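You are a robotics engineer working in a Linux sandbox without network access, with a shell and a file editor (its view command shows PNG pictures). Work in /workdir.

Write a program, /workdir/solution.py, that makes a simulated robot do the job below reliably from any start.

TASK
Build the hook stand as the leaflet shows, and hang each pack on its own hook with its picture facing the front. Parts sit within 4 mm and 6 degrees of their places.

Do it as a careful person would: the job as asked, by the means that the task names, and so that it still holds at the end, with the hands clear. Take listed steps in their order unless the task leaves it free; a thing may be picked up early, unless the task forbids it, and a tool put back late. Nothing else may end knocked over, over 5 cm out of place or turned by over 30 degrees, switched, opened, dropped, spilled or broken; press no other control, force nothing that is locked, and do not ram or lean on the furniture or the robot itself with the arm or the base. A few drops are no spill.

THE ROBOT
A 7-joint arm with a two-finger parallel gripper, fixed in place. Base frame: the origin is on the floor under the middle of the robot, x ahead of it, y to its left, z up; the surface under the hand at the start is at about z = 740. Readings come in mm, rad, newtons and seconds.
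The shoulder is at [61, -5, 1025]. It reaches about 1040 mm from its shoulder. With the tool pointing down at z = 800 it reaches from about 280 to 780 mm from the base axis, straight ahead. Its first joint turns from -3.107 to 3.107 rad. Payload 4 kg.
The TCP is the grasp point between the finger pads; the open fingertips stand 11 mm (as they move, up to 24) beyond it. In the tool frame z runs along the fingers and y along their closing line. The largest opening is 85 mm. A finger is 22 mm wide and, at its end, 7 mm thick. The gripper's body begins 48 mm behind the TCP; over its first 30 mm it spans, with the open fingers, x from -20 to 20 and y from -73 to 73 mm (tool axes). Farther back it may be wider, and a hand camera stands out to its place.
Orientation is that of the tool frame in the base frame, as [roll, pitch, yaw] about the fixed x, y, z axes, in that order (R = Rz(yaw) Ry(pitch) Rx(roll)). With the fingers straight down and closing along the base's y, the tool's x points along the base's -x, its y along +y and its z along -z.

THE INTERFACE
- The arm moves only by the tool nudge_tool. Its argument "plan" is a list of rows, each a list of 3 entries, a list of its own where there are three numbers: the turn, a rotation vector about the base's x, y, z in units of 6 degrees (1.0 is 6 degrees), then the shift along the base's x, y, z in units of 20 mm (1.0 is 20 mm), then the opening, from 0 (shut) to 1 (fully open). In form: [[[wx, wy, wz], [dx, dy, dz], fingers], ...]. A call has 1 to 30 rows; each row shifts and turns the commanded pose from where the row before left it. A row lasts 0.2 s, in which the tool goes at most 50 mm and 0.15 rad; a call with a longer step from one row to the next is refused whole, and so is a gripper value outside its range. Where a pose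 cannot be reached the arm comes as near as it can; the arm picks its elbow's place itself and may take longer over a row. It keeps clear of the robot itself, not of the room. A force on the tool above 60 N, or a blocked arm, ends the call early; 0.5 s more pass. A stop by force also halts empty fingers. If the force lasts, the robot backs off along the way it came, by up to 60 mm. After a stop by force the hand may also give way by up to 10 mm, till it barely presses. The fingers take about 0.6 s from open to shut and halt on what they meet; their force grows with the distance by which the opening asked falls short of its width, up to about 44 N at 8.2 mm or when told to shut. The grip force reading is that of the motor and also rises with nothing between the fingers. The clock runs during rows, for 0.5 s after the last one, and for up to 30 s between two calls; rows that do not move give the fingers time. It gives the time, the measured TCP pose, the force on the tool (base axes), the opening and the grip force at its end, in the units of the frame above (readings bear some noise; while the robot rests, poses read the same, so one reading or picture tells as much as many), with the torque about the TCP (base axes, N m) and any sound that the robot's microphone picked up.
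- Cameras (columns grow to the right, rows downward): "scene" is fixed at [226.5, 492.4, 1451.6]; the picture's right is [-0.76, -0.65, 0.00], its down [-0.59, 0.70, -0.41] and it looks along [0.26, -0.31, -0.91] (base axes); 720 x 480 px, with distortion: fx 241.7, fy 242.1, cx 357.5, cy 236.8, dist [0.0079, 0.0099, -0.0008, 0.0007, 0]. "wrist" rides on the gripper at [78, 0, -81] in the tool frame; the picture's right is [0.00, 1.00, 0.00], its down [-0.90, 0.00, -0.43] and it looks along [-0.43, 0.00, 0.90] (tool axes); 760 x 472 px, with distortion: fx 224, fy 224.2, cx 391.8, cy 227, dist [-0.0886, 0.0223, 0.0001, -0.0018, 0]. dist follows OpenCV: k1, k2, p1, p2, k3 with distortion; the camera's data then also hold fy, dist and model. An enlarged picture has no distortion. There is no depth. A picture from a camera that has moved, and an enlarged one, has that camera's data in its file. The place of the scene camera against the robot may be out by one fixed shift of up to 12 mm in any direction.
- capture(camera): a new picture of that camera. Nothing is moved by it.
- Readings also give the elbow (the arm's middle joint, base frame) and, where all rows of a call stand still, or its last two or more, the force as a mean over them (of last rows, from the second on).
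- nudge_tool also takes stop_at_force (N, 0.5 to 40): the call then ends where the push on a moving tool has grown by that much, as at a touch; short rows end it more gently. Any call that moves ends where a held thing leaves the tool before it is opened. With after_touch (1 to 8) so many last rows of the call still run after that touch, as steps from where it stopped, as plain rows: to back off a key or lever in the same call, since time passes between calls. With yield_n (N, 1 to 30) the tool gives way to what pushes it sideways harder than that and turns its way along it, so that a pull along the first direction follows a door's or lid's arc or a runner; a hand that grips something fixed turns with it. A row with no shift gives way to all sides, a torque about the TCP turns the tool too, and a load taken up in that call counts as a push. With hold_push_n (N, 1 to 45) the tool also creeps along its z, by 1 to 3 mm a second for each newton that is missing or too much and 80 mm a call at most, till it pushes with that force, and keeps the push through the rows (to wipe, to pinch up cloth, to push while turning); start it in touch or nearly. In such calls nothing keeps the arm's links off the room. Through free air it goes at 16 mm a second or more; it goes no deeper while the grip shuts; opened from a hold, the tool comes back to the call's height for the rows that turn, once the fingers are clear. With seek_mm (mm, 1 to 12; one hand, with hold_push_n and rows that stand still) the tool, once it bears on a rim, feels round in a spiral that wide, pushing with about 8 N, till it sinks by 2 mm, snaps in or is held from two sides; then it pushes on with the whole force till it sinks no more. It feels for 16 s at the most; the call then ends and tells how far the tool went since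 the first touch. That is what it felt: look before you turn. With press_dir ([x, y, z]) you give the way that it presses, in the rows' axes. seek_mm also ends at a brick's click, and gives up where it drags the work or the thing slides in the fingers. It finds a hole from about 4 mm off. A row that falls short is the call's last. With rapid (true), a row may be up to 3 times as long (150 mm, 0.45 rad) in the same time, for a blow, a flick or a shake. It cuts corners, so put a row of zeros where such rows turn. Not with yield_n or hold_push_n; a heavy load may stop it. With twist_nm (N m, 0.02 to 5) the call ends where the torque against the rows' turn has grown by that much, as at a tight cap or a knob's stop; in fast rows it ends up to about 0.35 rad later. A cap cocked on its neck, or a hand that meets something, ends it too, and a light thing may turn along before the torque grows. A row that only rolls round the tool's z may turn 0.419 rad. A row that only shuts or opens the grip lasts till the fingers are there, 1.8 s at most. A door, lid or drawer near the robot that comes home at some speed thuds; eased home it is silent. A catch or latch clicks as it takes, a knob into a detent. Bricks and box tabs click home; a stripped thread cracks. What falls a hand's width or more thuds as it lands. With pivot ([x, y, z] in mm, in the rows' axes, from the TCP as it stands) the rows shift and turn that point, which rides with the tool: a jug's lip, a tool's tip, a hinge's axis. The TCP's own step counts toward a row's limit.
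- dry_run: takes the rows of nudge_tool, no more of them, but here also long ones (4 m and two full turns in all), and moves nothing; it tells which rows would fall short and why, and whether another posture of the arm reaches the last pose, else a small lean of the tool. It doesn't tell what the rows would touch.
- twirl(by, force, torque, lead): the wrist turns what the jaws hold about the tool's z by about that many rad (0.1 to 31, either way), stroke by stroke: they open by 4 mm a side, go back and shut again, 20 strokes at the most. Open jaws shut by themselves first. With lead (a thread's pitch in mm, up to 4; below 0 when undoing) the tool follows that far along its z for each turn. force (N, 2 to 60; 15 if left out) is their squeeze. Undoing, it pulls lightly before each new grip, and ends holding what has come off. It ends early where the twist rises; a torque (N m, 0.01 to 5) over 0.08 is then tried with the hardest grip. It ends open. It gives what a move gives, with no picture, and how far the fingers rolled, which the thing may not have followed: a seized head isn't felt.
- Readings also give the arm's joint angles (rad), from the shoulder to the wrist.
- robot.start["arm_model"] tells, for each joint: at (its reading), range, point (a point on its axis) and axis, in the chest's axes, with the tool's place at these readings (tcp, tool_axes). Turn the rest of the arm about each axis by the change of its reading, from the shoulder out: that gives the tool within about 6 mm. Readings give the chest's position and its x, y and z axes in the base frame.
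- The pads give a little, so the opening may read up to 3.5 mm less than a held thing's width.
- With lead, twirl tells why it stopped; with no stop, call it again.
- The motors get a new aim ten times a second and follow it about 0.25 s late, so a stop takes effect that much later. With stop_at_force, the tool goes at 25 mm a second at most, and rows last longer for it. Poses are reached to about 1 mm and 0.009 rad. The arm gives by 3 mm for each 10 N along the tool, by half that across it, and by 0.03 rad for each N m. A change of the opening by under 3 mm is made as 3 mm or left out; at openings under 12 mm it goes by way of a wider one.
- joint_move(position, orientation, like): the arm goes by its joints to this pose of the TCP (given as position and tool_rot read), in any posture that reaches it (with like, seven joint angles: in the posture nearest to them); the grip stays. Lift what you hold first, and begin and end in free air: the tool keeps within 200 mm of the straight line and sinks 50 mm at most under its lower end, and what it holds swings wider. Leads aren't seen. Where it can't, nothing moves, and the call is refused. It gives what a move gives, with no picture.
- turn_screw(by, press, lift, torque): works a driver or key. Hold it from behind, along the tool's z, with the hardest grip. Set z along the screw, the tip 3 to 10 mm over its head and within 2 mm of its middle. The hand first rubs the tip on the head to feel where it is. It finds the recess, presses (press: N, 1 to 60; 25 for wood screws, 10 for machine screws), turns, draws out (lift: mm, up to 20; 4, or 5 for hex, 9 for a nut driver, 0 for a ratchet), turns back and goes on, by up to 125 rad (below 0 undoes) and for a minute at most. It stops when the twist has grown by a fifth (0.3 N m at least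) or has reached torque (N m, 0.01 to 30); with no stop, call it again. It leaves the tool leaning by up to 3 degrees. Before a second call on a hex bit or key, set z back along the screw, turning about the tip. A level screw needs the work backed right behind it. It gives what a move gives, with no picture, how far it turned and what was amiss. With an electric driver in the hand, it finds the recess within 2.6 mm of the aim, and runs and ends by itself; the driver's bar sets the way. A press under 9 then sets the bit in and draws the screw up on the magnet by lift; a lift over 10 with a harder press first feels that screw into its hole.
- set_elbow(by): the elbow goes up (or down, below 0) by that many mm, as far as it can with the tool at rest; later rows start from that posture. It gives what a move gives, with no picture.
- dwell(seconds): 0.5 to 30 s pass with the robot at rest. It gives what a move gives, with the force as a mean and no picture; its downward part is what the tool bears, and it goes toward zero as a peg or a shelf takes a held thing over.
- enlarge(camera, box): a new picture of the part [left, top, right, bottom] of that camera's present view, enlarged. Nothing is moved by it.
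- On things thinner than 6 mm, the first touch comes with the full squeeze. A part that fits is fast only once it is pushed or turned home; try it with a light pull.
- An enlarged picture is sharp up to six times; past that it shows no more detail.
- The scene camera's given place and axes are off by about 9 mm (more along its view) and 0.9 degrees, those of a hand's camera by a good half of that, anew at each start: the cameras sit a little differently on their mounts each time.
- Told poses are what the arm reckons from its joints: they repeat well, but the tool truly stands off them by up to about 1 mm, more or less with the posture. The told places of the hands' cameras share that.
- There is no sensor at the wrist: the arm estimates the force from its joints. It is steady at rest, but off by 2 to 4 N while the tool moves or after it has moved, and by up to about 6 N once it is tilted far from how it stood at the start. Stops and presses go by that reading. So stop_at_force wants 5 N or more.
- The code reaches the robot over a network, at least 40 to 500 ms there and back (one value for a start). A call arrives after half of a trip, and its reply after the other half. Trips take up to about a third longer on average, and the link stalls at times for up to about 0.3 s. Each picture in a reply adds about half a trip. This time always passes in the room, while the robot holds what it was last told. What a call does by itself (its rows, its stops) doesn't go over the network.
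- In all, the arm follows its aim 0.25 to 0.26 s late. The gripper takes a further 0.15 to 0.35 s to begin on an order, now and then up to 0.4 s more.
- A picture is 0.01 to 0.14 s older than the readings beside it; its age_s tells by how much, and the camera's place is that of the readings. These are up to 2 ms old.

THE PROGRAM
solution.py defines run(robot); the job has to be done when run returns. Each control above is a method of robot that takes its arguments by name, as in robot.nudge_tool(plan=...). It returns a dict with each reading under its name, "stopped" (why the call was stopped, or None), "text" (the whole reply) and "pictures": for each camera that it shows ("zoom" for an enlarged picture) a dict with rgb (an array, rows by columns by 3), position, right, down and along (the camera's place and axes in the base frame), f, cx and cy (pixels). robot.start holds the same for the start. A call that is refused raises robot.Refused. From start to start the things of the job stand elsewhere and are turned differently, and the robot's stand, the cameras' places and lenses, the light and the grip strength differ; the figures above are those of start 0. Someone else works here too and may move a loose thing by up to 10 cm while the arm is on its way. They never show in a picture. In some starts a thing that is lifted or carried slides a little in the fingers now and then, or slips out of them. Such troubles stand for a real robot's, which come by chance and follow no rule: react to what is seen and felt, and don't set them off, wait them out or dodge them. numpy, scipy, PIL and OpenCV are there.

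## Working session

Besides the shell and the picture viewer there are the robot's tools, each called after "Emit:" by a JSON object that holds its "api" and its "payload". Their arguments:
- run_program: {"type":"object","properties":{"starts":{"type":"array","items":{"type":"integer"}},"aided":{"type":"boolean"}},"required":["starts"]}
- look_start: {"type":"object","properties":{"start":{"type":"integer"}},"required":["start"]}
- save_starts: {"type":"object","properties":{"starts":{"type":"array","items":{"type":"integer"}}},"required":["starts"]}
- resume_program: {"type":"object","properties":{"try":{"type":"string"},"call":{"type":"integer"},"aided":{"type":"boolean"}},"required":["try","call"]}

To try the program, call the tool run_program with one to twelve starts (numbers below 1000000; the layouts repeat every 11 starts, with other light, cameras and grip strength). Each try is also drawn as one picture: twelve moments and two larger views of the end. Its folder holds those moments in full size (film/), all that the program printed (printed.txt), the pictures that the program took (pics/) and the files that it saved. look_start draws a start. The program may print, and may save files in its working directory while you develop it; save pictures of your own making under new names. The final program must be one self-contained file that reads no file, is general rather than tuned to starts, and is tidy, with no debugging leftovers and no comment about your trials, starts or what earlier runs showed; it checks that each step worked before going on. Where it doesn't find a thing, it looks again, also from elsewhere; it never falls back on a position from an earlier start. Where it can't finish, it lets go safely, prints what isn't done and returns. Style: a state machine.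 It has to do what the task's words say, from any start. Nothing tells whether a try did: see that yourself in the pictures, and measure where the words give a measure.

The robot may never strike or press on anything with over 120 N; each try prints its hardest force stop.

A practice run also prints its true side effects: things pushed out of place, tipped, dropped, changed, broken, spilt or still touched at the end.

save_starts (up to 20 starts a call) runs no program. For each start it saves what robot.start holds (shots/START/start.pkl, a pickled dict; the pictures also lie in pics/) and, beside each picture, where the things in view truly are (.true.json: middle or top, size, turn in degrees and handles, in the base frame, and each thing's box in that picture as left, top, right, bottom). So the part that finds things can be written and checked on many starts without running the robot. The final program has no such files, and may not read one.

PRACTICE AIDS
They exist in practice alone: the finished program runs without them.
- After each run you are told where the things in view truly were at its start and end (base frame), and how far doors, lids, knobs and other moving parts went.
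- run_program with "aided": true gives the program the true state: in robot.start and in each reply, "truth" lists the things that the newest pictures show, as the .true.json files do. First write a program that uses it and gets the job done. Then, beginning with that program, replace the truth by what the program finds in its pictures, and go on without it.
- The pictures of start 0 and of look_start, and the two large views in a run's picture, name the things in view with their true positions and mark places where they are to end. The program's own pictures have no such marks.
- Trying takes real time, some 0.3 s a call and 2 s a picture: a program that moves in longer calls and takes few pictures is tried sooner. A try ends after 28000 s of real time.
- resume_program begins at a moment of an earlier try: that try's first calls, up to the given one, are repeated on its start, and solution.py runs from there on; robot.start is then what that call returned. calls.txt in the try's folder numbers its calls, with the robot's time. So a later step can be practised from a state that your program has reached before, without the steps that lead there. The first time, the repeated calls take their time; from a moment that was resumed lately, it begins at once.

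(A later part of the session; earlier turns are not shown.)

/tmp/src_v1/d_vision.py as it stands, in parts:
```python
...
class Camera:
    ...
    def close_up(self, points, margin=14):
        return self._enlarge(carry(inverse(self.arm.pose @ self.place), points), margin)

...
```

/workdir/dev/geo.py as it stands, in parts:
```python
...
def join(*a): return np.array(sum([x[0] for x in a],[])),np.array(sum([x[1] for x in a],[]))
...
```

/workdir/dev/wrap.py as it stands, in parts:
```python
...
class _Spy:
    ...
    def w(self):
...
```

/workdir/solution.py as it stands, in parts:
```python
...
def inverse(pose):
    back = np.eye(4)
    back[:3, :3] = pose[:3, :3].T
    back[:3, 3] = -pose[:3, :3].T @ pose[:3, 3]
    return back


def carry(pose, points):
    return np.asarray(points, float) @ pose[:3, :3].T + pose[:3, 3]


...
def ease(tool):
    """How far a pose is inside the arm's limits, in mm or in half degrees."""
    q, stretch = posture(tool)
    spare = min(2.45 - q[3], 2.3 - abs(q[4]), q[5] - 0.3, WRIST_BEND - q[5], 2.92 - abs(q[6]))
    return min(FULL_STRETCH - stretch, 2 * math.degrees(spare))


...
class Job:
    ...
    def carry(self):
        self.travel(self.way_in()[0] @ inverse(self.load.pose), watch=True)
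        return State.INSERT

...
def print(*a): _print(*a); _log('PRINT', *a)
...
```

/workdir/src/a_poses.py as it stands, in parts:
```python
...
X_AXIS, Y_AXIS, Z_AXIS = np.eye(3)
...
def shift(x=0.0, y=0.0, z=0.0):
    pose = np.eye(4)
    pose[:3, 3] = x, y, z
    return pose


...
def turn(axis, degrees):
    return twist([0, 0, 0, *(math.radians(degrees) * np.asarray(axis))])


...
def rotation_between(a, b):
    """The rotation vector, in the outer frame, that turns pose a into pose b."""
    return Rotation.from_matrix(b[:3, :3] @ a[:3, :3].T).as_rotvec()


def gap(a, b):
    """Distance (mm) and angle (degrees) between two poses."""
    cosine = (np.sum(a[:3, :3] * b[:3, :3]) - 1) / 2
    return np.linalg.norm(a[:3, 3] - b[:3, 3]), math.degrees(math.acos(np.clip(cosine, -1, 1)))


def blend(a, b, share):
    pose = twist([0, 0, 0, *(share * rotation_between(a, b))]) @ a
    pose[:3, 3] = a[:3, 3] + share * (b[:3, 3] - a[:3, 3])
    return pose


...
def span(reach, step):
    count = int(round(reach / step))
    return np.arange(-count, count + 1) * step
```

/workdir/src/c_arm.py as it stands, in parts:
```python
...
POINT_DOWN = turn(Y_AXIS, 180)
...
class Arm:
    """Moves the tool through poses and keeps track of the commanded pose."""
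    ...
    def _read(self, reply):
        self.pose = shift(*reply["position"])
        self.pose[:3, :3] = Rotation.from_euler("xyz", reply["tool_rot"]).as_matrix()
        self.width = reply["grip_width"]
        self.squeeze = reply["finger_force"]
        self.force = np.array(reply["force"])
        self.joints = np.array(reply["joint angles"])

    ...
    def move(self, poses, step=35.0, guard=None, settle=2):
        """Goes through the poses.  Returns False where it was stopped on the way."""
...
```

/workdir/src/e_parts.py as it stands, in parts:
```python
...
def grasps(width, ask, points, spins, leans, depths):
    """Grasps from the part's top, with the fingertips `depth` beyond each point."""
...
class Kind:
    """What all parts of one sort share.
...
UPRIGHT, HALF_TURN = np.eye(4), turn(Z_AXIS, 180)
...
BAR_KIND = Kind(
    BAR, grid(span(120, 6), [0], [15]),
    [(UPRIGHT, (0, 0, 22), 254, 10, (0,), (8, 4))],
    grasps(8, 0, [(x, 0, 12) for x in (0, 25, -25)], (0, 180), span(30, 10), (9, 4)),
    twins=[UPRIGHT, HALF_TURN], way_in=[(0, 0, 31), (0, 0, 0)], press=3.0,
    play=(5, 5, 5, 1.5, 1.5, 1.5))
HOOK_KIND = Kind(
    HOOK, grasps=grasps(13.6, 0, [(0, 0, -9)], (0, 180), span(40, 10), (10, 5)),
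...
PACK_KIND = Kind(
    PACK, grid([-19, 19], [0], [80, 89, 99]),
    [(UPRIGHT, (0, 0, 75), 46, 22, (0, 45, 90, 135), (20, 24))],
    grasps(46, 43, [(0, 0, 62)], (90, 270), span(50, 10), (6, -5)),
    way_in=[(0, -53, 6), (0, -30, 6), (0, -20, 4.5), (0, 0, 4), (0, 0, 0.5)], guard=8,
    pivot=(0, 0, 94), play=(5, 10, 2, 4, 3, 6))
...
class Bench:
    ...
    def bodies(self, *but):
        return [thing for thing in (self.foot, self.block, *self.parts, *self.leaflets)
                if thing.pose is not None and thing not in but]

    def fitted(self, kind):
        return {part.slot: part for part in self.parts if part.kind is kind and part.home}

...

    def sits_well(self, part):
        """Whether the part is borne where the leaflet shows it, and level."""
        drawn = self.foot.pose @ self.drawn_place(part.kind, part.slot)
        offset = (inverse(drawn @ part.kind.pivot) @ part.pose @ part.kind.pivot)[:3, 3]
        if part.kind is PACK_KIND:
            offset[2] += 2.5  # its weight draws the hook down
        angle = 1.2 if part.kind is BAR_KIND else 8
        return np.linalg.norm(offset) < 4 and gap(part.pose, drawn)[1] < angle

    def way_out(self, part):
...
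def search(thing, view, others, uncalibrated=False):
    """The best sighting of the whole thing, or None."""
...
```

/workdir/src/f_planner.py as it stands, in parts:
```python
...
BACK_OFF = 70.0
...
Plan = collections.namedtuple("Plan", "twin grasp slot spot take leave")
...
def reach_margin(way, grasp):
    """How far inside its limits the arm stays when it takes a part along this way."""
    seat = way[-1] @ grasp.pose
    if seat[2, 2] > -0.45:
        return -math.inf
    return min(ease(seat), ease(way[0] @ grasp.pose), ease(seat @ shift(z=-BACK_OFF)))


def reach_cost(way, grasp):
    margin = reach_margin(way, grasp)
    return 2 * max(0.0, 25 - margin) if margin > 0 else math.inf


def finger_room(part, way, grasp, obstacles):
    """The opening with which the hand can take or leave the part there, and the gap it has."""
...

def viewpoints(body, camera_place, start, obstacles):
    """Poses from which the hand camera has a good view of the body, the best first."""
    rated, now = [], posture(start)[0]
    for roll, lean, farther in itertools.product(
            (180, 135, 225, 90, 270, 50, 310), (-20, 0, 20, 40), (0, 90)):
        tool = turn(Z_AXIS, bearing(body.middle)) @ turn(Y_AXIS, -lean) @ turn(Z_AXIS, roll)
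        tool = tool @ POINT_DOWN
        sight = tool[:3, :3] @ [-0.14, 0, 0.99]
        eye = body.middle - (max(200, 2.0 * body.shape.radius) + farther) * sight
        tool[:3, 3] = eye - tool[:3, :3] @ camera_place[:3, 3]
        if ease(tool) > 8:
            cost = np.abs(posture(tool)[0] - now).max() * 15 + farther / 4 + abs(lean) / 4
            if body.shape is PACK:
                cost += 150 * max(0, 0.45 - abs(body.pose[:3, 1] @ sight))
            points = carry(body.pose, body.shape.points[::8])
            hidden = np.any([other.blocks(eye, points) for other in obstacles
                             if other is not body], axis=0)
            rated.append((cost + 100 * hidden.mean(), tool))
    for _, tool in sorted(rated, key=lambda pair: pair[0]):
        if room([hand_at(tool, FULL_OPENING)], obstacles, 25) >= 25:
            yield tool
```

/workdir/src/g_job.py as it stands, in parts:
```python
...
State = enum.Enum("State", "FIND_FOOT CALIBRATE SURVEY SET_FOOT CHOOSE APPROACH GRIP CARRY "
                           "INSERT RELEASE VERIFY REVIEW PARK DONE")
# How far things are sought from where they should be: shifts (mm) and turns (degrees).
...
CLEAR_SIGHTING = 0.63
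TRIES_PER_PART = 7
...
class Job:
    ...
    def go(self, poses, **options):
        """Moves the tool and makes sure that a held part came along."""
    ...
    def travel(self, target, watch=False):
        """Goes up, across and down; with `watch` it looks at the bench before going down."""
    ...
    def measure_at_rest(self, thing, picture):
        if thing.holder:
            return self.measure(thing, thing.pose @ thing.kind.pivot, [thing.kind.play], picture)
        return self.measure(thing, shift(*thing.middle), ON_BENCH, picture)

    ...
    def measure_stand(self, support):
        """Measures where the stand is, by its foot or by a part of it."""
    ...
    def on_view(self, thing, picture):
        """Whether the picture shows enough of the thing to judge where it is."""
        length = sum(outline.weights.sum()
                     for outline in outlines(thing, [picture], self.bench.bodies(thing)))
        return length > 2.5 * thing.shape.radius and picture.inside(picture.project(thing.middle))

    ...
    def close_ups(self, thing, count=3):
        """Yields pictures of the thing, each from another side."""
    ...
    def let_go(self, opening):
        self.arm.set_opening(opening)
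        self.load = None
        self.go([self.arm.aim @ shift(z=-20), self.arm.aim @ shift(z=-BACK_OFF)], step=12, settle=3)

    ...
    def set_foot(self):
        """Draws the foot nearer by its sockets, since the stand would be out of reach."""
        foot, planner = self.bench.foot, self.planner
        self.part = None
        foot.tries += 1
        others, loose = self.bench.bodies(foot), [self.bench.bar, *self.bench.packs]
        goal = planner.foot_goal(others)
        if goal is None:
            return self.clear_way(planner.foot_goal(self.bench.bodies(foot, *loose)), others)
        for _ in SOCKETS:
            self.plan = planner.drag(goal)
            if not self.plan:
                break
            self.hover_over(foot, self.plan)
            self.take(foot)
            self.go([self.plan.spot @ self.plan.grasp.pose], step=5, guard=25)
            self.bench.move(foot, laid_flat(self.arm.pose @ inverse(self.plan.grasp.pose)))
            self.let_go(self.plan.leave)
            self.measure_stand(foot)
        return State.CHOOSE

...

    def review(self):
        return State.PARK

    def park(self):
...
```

View /workdir/v/a.jpg

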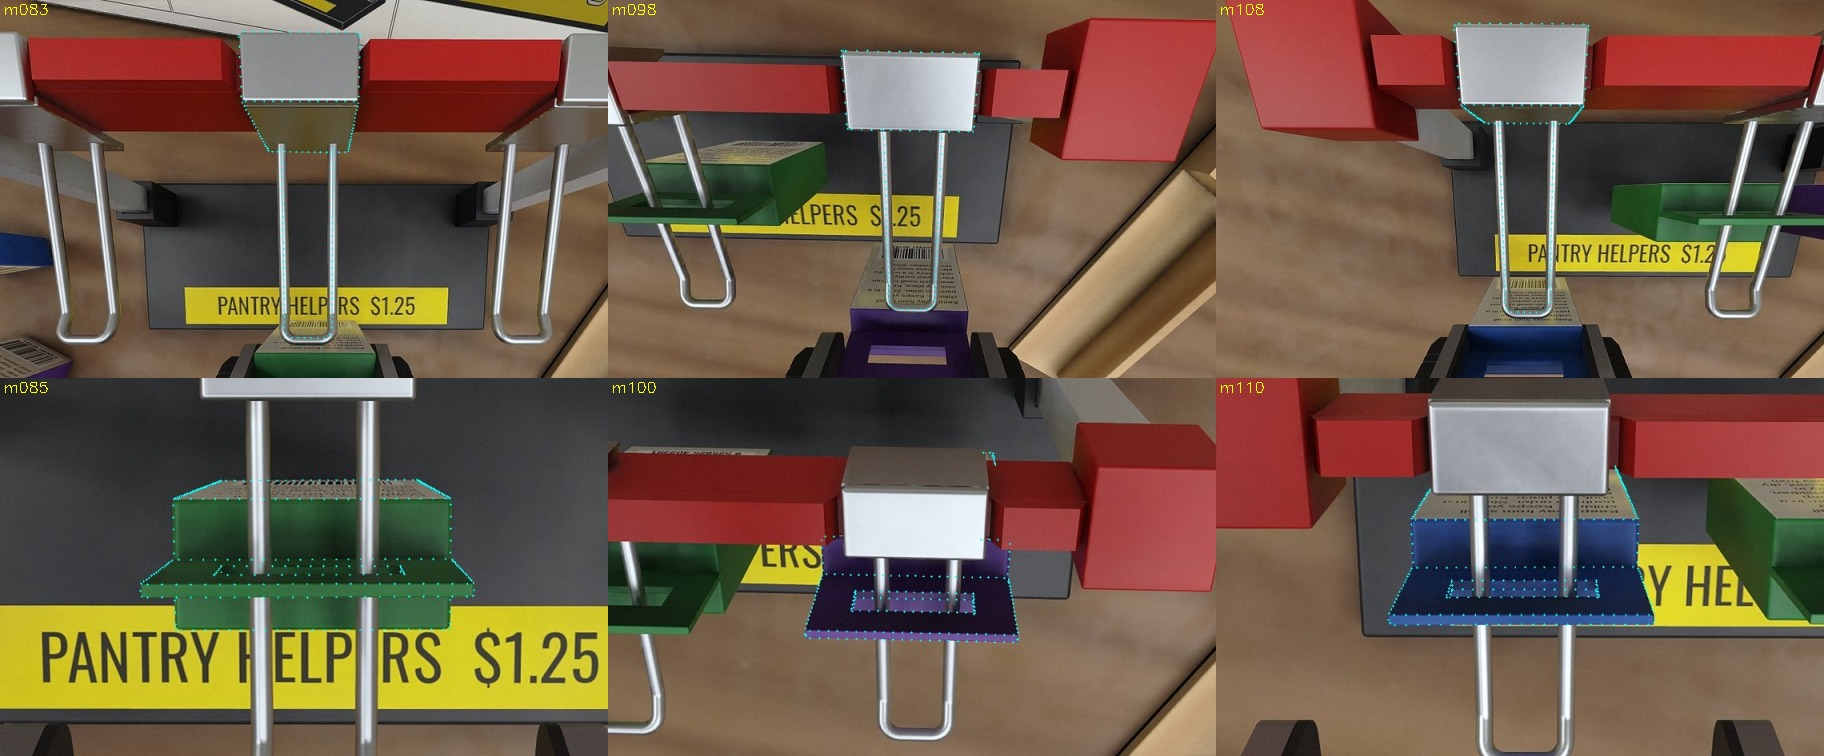

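```bash
cd /workdir; for r in 002_start7 003_start7 004_start7 005_start0 007_start1; do echo == $r; grep -n "stop_at_force\|hold_push" runs/$r/solution.py | cut -c1-200; grep -i "stopped\|click" runs/$r/printed.txt | head -8 | cut -c1-220; done; ls start0 start0/pics; cat shots/0/pics/*scene.true.json | head -c 1500
```

```text
== 002_start7
== 003_start7
== 004_start7
== 005_start0
86:        rep=a.go(a.p+[0,0,-dz],step=3,stop_at_force=F,settle=0); print(name,[l for l in rep['text'].split('\n') if not l.startswith(('chest','joint','elbow','tool_rot'))])
stopped stopped in row 17: the force on the tool changed by as much as was asked; the commanded pose now lies on the row's line, as far along as the tool got
touch ['time_s: 24.8', 'position: [205.7, 578.5, 887.0]', 'force: [0.6, -0.1, 2.5]', 'wrist_torque: [-0.24, 0.36, 0.13]', 'grip_width: 14.8', 'finger_force: 44.1', "stopped in row 17: the force on the tool changed by as 
stopped stopped in row 17: the force on the tool changed by as much as was asked; the commanded pose now lies on the row's line, as far along as the tool got
touch ['time_s: 54.0', 'position: [380.0, 428.5, 887.4]', 'force: [0.5, 0.2, 2.0]', 'wrist_torque: [-0.03, 0.02, -0.03]', 'grip_width: 14.8', 'finger_force: 44.5', "stopped in row 17: the force on the tool changed by as 
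stopped stopped in row 15: the force on the tool changed by as much as was asked; the commanded pose now lies on the row's line, as far along as the tool got
touch ['time_s: 82.7', 'position: [266.0, 527.4, 912.4]', 'force: [-0.1, 0.7, 1.2]', 'wrist_torque: [-0.12, -0.08, 0.08]', 'grip_width: 8.0', 'finger_force: 44.0', "stopped in row 15: the force on the tool changed by as 
stopped stopped in row 8: the force on the tool changed by as much as was asked; the commanded pose now lies on the row's line, as far along as the tool got
touch ['time_s: 113.1', 'position: [238.9, 551.3, 943.3]', 'force: [0.3, 0.3, 1.4]', 'wrist_torque: [-0.02, -0.17, 0.08]', 'grip_width: 13.7', 'finger_force: 43.1', "stopped in row 8: the force on the tool changed by as 
== 007_start1
108:        r=a.go(a.p+d*15,step=4,settle=0,stop_at_force=25); print(r['wrist_torque'])
{'stopped': None, 'text': 'would fall short: row 1, 2, 3, 5 (row 1: joint 4 at its end (1 is at the shoulder); short by 71.0 mm and 0.0 rad; another posture of the arm reaches the last pose)', 'would fall short': 'row 1,
{'stopped': None, 'text': 'every row is in reach', 'every row is in reach': '', 'truth': [{'name': 'stand foot', 'centre': [428.0, 554.0, 761.0], 'size': [260.0, 110.0, 42.0], 'yaw': -35.0, 'tilt': 0, 'foot_top_z': [740.
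start0:
pics

start0/pics:
000_scene.json
000_scene.png
000_wrist.json
000_wrist.png
{"time_s": 0.0, "things": [{"name": "stand foot", "centre": [270.0, 477.0, 761.0], "size": [260.0, 110.0, 42.0], "yaw": -41.0, "tilt": 0, "foot_top_z": [740.0, 782.0], "box": [326, 277, 381, 386]}, {"name": "square post", "centre": [457.0, 374.0, 823.0], "size": [15.0, 15.0, 150.0], "yaw": -27.0, "tilt": 0, "foot_top_z": [748.0, 898.0], "box": [316, 234, 329, 258]}, {"name": "square post", "centre": [435.0, 331.0, 823.0], "size": [15.0, 15.0, 150.0], "yaw": -27.0, "tilt": 0, "foot_top_z": [748.0, 898.0], "box": [334, 228, 345, 252]}, {"name": "crossbar", "centre": [169.0, 376.0, 752.0], "size": [254.0, 24.0, 25.0], "yaw": -66.0, "tilt": 0, "foot_top_z": [740.0, 765.0], "box": [388, 276, 419, 377]}, {"name": "loop hook", "centre": [399.0, 291.0, 771.0], "size": [26.0, 76.0, 32.0], "yaw": -117.0, "tilt": 1, "foot_top_z": [754.0, 788.0], "box": [350, 232, 367, 259]}, {"name": "bag clip pack", "centre": [57.0, 543.0, 792.0], "size": [46.0, 22.0, 104.0], "yaw": -35.0, "tilt": 0, "foot_top_z": [740.0, 844.0], "box": [393, 400, 415, 439]}, {"name": "loop hook", "centre": [373.0, 239.0, 771.0], "size": [26.0, 76.0, 32.0], "yaw": -117.0, "tilt": 1, "foot_top_z": [754.0, 788.0], "box": [368, 226, 385, 252]}, {"name": "jar label pack", "centre": [194.0, 655.0, 792.0], "size": [46.0, 22.0, 104.0], "yaw": -50.0, "tilt": 0, "foot_top_z": [740.0, 844.0], "box": [316, 399, 332, 437]}, {"name": "loop hook", "centre": [347.0, 188.0, 771.0], "size": [26.0, 76.0, 32.0], "yaw": -117.0, "tilt": 1,grep: runs/002_start7/solution.py: No such file or directory
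grep: runs/002_start7/printed.txt: No such file or directory
```

```bash
cd /workdir; cat src/a_poses.py src/b_shapes.py src/c_arm.py > solution.py; cat >> solution.py <<'E'
np.set_printoptions(precision=1, suppress=True)
class Spy:
    def __init__(s, r): s.r = r; s.start = r.start
    def nudge_tool(s, **k):
        rep = s.r.nudge_tool(**k)
        extra = [l for l in rep['text'].split('\n') if not l.startswith(('chest','joint','elbow','tool_rot','time','wrist','grip','finger'))]
        if 'stop_at_force' in k or 'hold_push_n' in k: print(' '.join(extra)[:200])
        return rep
def run(robot):
    robot.start['pictures'] = robot.start.get('pictures', {})
    spy = Spy(robot); arm = Arm(spy); arm.opening = 0
    def tilts(): print([(t['name'][:6], t['centre'][2], t['tilt']) for t in robot.enlarge(camera='scene', box=[0,0,720,480])['truth'] if t['name'][:4] in ('squa','cros','loop')])
    foot = shift(404, 513, 740) @ turn(Z_AXIS, -34)
    for x in (-115, 115):
        top = foot @ shift(x, 33, 167 + 24.3) @ turn(Z_AXIS, 90) @ HALF_TURN @ POINT_DOWN
        arm.move([shift(z=40) @ top]); arm.move([shift(z=6) @ top], step=10)
        arm.move([shift(z=-25) @ top], step=3, guard=20)
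        r = spy.nudge_tool(plan=[[[0,0,0],[0,0,0],0]]*20, hold_push_n=45); arm._read(r); arm.aim = arm.pose.copy()
        tilts()
        arm.move([shift(z=40) @ top], step=10)
        tilts()
HALF_TURN = turn(Z_AXIS, 180)
E
```

```text
(no output)
```

Emit:
{"api": "resume_program", "payload": {"try": "013_start1", "call": 273, "aided": true}}

```text
start 1: the program ran to its end; ended at 770 s after 14 calls; force stops 0; side effects: none; picture: runs/014_start1/film.png
truly, at the start (base frame, mm): stand foot middle [428.0, 554.0, 761.0], turned -35.0 degrees; square post middle [680.0, 372.0, 823.0], turned -66.0 degrees; square post middle [636.0, 353.0, 823.0], turned -66.0 degrees; crossbar middle [275.0, 406.0, 752.0], turned -30.0 degrees; loop hook middle [583.0, 344.0, 771.0], turned -156.0 degrees; bag clip pack middle [213.0, 645.0, 792.0], turned -24.0 degrees; loop hook middle [530.0, 321.0, 771.0], turned -156.0 degrees; jar label pack middle [322.0, 719.0, 792.0], turned -73.0 degrees; loop hook middle [477.0, 298.0, 771.0], turned -156.0 degrees; drying sachet pack middle [174.0, 572.0, 792.0], turned -63.0 degrees
truly, at the end (base frame, mm): stand foot middle [404.0, 513.0, 761.0], turned -34.0 degrees; square post middle [518.0, 475.0, 827.0], turned -34.0 degrees; square post middle [328.0, 605.0, 827.0], turned 56.0 degrees; crossbar middle [421.0, 538.0, 895.0], turned 146.0 degrees; loop hook middle [344.0, 554.0, 886.0], turned -34.0 degrees; bag clip pack middle [343.0, 553.0, 835.0], turned -34.0 degrees; loop hook middle [463.0, 472.0, 886.0], turned -34.0 degrees; jar label pack middle [403.0, 512.0, 835.0], turned -34.0 degrees; loop hook middle [405.0, 512.0, 886.0], turned -34.0 degrees; drying sachet pack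 middle [462.0, 472.0, 835.0], turned -34.0 degrees; hook block middle [577.0, 327.0, 762.0], turned -156.0 degrees; leaflet middle [554.0, 707.0, 873.0], turned -43.0 degrees; sale flash middle [705.0, 182.0, 783.0], turned -45.0 degrees; sign frame middle [786.0, 206.0, 799.0], turned -45.0 degrees; fitting block middle [758.0, 178.0, 749.0], turned -45.0 degrees; top rail middle [673.0, 93.0, 751.0], turned -45.0 degrees
truly, parts that move: yellow mailer right inner wall turns from 90 (shut) to 0 (open) degrees: 0 at the start, 0 to 0 on the way, 0 at the end; yellow mailer right lid wing turns from 90 (shut) to 0 (open) degrees: 0 at the start, 0 to 0 on the way, 0 at the end
position: [328.0, 605.8, 930.9] force: [-1.4, -0.2, 3.0] stopped in row 10: the force on the tool changed by as much as was asked; the commanded pose now lies on the row's line, as far along as the to
position: [329.6, 608.5, 930.6] force: [-1.8, -3.0, 44.6] mean force: [-1.59, -2.72, 38.27]
[('square', 827.0, 1), ('square', 827.0, 1), ('crossb', 894.0, 2), ('loop h', 887.0, 4), ('loop h', 887.0, 4), ('loop h', 887.0, 4)]
[('square', 827.0, 2), ('square', 827.0, 2), ('crossb', 895.0, 5), ('loop h', 886.0, 7), ('loop h', 886.0, 7), ('loop h', 886.0, 7)]
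position: [519.5, 477.9, 931.3] force: [-2.2, 1.3, 2.2] stopped in row 11: the force on the tool changed by as much as was asked; the commanded pose now lies on the row's line, as far along as the too
position: [522.7, 482.4, 930.8] force: [-4.3, -0.9, 45.5] mean force: [-4.73, -0.96, 38.36]
[('square', 827.0, 2), ('square', 827.0, 2), ('crossb', 894.0, 1), ('loop h', 888.0, 3), ('loop h', 887.0, 3), ('loop h', 888.0, 3)]
[('square', 827.0, 2), ('square', 827.0, 2), ('crossb', 895.0, 5), ('loop h', 886.0, 7), ('loop h', 886.0, 7), ('loop h', 886.0, 7)]
```

```bash
cd /workdir; python3 - <<'E'
import cv2,numpy as np
a=cv2.imread('start0/pics/000_scene.png'); b=cv2.imread('start0/pics/000_wrist.png'); print(a.shape,b.shape)
cv2.imwrite('v/a.jpg',np.hstack([cv2.resize(a[120:480,180:540],(900,900),interpolation=cv2.INTER_CUBIC),cv2.resize(b[0:300,0:420],(1000,900),interpolation=cv2.INTER_CUBIC)]))
E
ls v | head -80; cat start0/pics/000_scene.json | head -c 600
```

```text
(480, 720, 3) (472, 760, 3)
a.jpg
a.png
b.jpg
b.png
c.jpg
c.png
hook.jpg
layouts.png
pack.jpg
post.jpg
{"position": [226.5, 492.4, 1451.6], "right": [-0.7634, -0.646, 0.0], "down": [-0.5905, 0.6978, -0.4053], "along": [0.2618, -0.3094, -0.9142], "f": 241.7, "cx": 357.5, "cy": 236.8, "fy": 242.1, "dist": [0.0079, 0.0099, -0.0008, 0.0007, 0], "model": "radial", "age_s": 0.085}
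```

View /workdir/v/a.jpg

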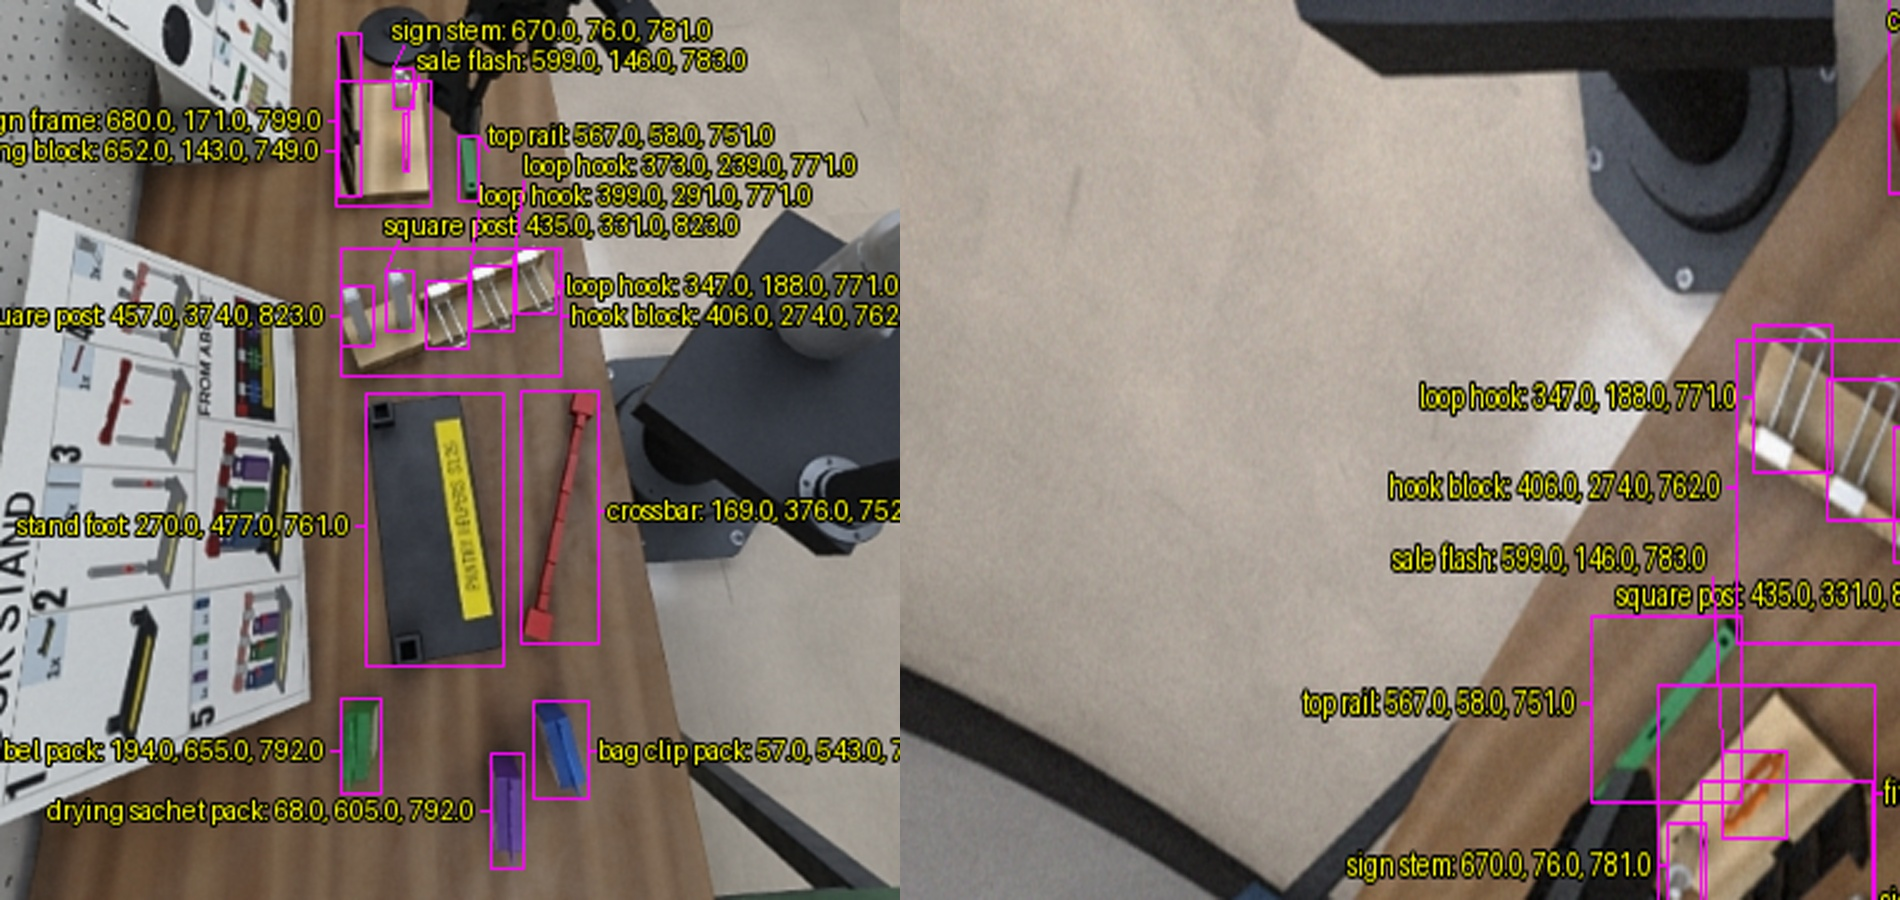

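```bash
cd /workdir; python3 - <<'E'
s=open('solution.py').read()
a=s.index('    for x in (-115, 115):\n        top'); b=s.index('HALF_TURN = turn(Z_AXIS, 180)',a)
s=s[:a]+'''    def tilts(): print([(t['name'][:6], carry(inverse(foot), t['centre'])[1].round(1).item(), t['tilt']) for t in robot.enlarge(camera='scene', box=[0,0,720,480])['truth'] if t['name'][:4] in ('squa','cros','loop')])
    tilts(); robot.dwell(seconds=30); robot.dwell(seconds=30); tilts()
    arm.opening = 30
    top = foot @ shift(36, 35, 160 + 24) @ HALF_TURN @ POINT_DOWN
    if ease(top) < 5: top = top @ HALF_TURN
    arm.move([shift(z=50) @ top]); arm.move([top], step=10, guard=8)
    back = lambda d: foot @ shift(y=d) @ inverse(foot) @ top
    arm.move([back(17)], step=1.5, guard=8); tilts()
    arm.move([back(3)], step=0.5); tilts()
    arm.move([shift(z=50) @ top], step=10); tilts(); robot.dwell(seconds=30); tilts()
'''+s[b:]
open('solution.py','w').write(s)
E
```

```text
(no output)
```

Emit:
{"api": "resume_program", "payload": {"try": "013_start1", "call": 273, "aided": true}}

```text
start 1: the program ran to its end; ended at 854 s after 14 calls; force stops 0; side effects: none; picture: runs/015_start1/film.png
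truly, at the start (base frame, mm): stand foot middle [428.0, 554.0, 761.0], turned -35.0 degrees; square post middle [680.0, 372.0, 823.0], turned -66.0 degrees; square post middle [636.0, 353.0, 823.0], turned -66.0 degrees; crossbar middle [275.0, 406.0, 752.0], turned -30.0 degrees; loop hook middle [583.0, 344.0, 771.0], turned -156.0 degrees; bag clip pack middle [213.0, 645.0, 792.0], turned -24.0 degrees; loop hook middle [530.0, 321.0, 771.0], turned -156.0 degrees; jar label pack middle [322.0, 719.0, 792.0], turned -73.0 degrees; loop hook middle [477.0, 298.0, 771.0], turned -156.0 degrees; drying sachet pack middle [174.0, 572.0, 792.0], turned -63.0 degrees
truly, at the end (base frame, mm): stand foot middle [404.0, 513.0, 761.0], turned -34.0 degrees; square post middle [518.0, 476.0, 827.0], turned -34.0 degrees; square post middle [329.0, 606.0, 827.0], turned 56.0 degrees; crossbar middle [423.0, 541.0, 895.0], turned 146.0 degrees; loop hook middle [346.0, 556.0, 887.0], turned -34.0 degrees; bag clip pack middle [345.0, 555.0, 836.0], turned -34.0 degrees; loop hook middle [465.0, 475.0, 887.0], turned -34.0 degrees; jar label pack middle [405.0, 514.0, 836.0], turned -34.0 degrees; loop hook middle [406.0, 515.0, 887.0], turned -34.0 degrees; drying sachet pack middle [464.0, 474.0, 836.0], turned -34.0 degrees; leaflet middle [554.0, 707.0, 873.0], turned -43.0 degrees; hook block middle [577.0, 327.0, 762.0], turned -156.0 degrees
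[('square', 32.2, 1), ('square', 33.8, 1), ('crossb', 31.6, 4), ('loop h', 1.8, 7), ('loop h', 0.4, 7), ('loop h', 0.6, 7)]
[('square', 32.2, 1), ('square', 33.8, 1), ('crossb', 31.6, 4), ('loop h', 1.8, 7), ('loop h', 0.4, 7), ('loop h', 0.6, 7)]
position: [454.0, 522.1, 924.0] force: [-0.4, 1.4, 0.6] mean force: [-0.39, 1.45, 0.45]
position: [462.7, 535.1, 923.8] force: [-4.4, -3.1, 0.9] mean force: [-4.42, -3.07, 0.9]
[('square', 35.9, 2), ('square', 37.4, 2), ('crossb', 40.2, 2), ('loop h', 9.0, 1), ('loop h', 8.2, 1), ('loop h', 8.3, 1)]
[('square', 33.1, 0), ('square', 35.2, 0), ('crossb', 33.8, 3), ('loop h', 3.2, 5), ('loop h', 2.6, 5), ('loop h', 2.8, 5)]
[('square', 33.1, 0), ('square', 35.2, 0), ('crossb', 33.8, 3), ('loop h', 3.2, 5), ('loop h', 2.6, 5), ('loop h', 2.8, 5)]
[('square', 33.1, 0), ('square', 35.2, 0), ('crossb', 33.8, 3), ('loop h', 3.2, 5), ('loop h', 2.6, 5), ('loop h', 2.8, 5)]
```

```bash
cd /workdir; python3 - <<'E'
p='src/e_parts.py'; s=open(p).read()
s=s.replace('''HOOK_KIND = Kind(''','''BETWEEN_HOOKS = grasps(8, 8, [(x, 0, 20) for x in (36, -36)], (0, 180), span(30, 10), [4])
HOOK_KIND = Kind(''')
s=s.replace('''        angle = 1.2 if part.kind is BAR_KIND else 8
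        return np.linalg.norm(offset) < 4 and gap(part.pose, drawn)[1] < angle
''','''        turned = np.degrees(drawn[:3, :3].T @ rotation_between(drawn, part.pose))
        allowed = (6, 1.2, 1.2) if part.kind is BAR_KIND else (8, 6, 6)
        return np.linalg.norm(offset) < 4 * slack and (np.abs(turned) < slack * np.array(allowed)).all()
''').replace("def sits_well(self, part):","def sits_well(self, part, slack=1.0):")
open(p,'w').write(s)
p='src/f_planner.py'; s=open(p).read()
s=s.replace('''

def viewpoints(''','''
    def straddle(self):
        """A plan that puts the open fingers astride the fitted bar, between two hooks."""
        bar, place = self.bench.bar, self.bench.place(BAR_KIND, 0)
        for grasp in sorted(BETWEEN_HOOKS, key=lambda grasp: grasp.cost + reach_cost([place], grasp)):
            opening, free = finger_room(bar, [place], grasp, self.bench.bodies(bar))
            if free > 1.5 and reach_margin([place], grasp) > 3:
                return Plan(UPRIGHT, grasp, 0, None, opening, opening)
        return None


def viewpoints(''')
open(p,'w').write(s)
p='src/g_job.py'; s=open(p).read()
s=s.replace('"INSERT RELEASE VERIFY REVIEW PARK DONE")','"INSERT RELEASE VERIFY STRAIGHTEN REVIEW PARK DONE")')
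s=s.replace('''        self.part = None
        return State.REVIEW
''','''        self.part = None
        return State.STRAIGHTEN if bench.fitted(PACK_KIND) else State.PARK
''')
s=s.replace('''    def review(self):
        return State.PARK
''','''    def straighten(self):
        """Eases the bar back with a finger, for the packs draw the posts forward in their play."""
        bench, plan = self.bench, self.planner.straddle()
        if plan and bench.bar.tries < TRIES_PER_PART:
            bench.bar.tries += 1
            self.arm.opening = plan.take
            self.travel(bench.place(BAR_KIND, 0) @ plan.grasp.pose @ shift(z=-BACK_OFF))
            self.measure_stand(bench.foot)
            seat = bench.place(BAR_KIND, 0) @ plan.grasp.pose
            touch, pushed = (shift(*bench.foot.pose[:3, 1] * (plan.take / 2 - 4 + y)) @ seat
                             for y in (-5, 5.5))
            self.go([seat @ shift(z=-BACK_OFF)], step=15, settle=0)
            if self.go([seat], step=8, guard=10):
                self.go([blend(seat, touch, 0.5), pushed], step=1.5, guard=8)
                self.go([touch], step=0.6, settle=0)
                self.go([seat], step=3, settle=0)
            self.let_go(plan.take)
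        return State.REVIEW

    def review(self):
        bench = self.bench
        for _ in self.close_ups(bench.bar, 1):
            self.measure_stand(bench.foot)
            for part in bench.parts:
                if part.home:
                    picture = self.camera.close_up(part.corners, 20)
                    found = self.measure_at_rest(part, picture)
                    part.pose = found.pose
                    if not bench.sits_well(part) or found.rating < CLEAR_SIGHTING:
                        print("review:", part.name, round(found.rating, 2), self.on_view(part, picture), bench.sits_well(part))
        return State.PARK
''')
open(p,'w').write(s)
E
cat > dev/brief.py <<'E'
import sys,re,glob,ast,numpy as np,math
def final(line):
    T=ast.literal_eval(line.split('TRUE')[1].strip()); f=[t for t in T if t[0].startswith('stand')]
    if not f: return 'no foot in view'
    f=f[0]; a=math.radians(f[2]); out=[]
    for t in T:
        if t is f: continue
        d=np.array(t[1][:2])-f[1][:2]; x=d@[math.cos(a),math.sin(a)]; y=d@[-math.sin(a),math.cos(a)]
        out.append(f"{t[0][:2]}({x:.0f},{y:.0f},{t[1][2]-740} y{(t[2]-f[2]+45)%(90 if t[0][:2]=='sq' else 180 if t[0][:2]=='cr' else 360)-45} t{t[3]})")
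    return ' '.join(sorted(out))
for run in sys.argv[1:]:
  for d in sorted(glob.glob(f'/workdir/runs/{run}*')):
    try: L=open(d+'/log.txt').read().split('\n')
    except Exception: continue
    print('=====',d.split('/')[-1]); state=''; last=None; plans=[]
    for i,l in enumerate(L):
        if re.match('[A-Z_]+ ',l) and not l.startswith('PRINT'): state=l
        say=False
        if l.startswith('PRINT') or l.startswith('Traceback'): say=True
        m=re.match(r' ([mw])\d+ .* r([\d.]+) v\d+ f\d+ d\[(.*?)\] \[(.*?)\]',l)
        if m:
            dd=np.array(m[3].split(),float); rr=np.array(m[4].split(),float)
            say=float(m[2])<0.7 or np.abs(dd).max()>5 or np.abs(rr).max()>5
            if L[i+1].strip().startswith('err'):
                e=np.array(re.search(r'err\[(.*?)\]',L[i+1])[1].split(),float)
                say=say or np.abs(e).max()>2.6
                l=l.split(' at[')[0]+' '+L[i+1].strip()
        m=re.match(r'   #\d+ .* F\[(.*?)\] w.* dq([\d.]+) e(-?\d+) (.*)',l)
        if m: say=np.abs(np.array(m[1].split(),float)).max()>11 or m[4].strip()!='' or float(m[2])>1.2; l=l.split('; the comm')[0]
        if l.startswith('  plan') and 'slot None' in l: say=True
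        if l.startswith('  cpu') and float(l.split()[1])>25: say=True
        if 'TRUE' in l: last=l
        if say: print(f'[{state.strip()}]',re.sub(' +',' ',l)[:200])
    if last: print('END',final(last))
E
dev/mk.sh; python3 dev/brief.py 013
```

```text
===== 013_start1
[GRIP crossbar]  #94 t260 nudge n5 g14 p[275.9 405.8 788.6] F[-1. 0.5 -0.8] w0.0 f17.2 dq0.07 e40 stopped in row 5: the held thing left the tool
[GRIP crossbar] PRINT GRIP: the crossbar left the fingers
[GRIP crossbar] PRINT GRIP: could not take hold of the crossbar
[INSERT purple pack]  m94 purple pack r0.87 v357 f649 d[ 1.3 0.1 -20.2] [-0.2 -0.6 -0.7] err[-0.3 -0.3 -0.9] tilt 0.8/1 yaw -35/-35
[APPROACH blue pack]  w102 foot r0.87 v420 f412 d[1.7 5.2 0. ] [-0. -0. 0.] at[406.2 513.5 761. ]
[PARK] PRINT The stand is complete.
END ba(-73,-1,95 y0 t1) cr(0,32,155 y0 t4) dr(71,-2,95 y0 t1) ja(1,-1,95 y0 t1) lo(-72,2,146 y0 t7) lo(1,1,146 y0 t7) lo(72,0,146 y0 t7) sq(-114,34,87 y0 t1) sq(116,32,87 y0 t1)
```

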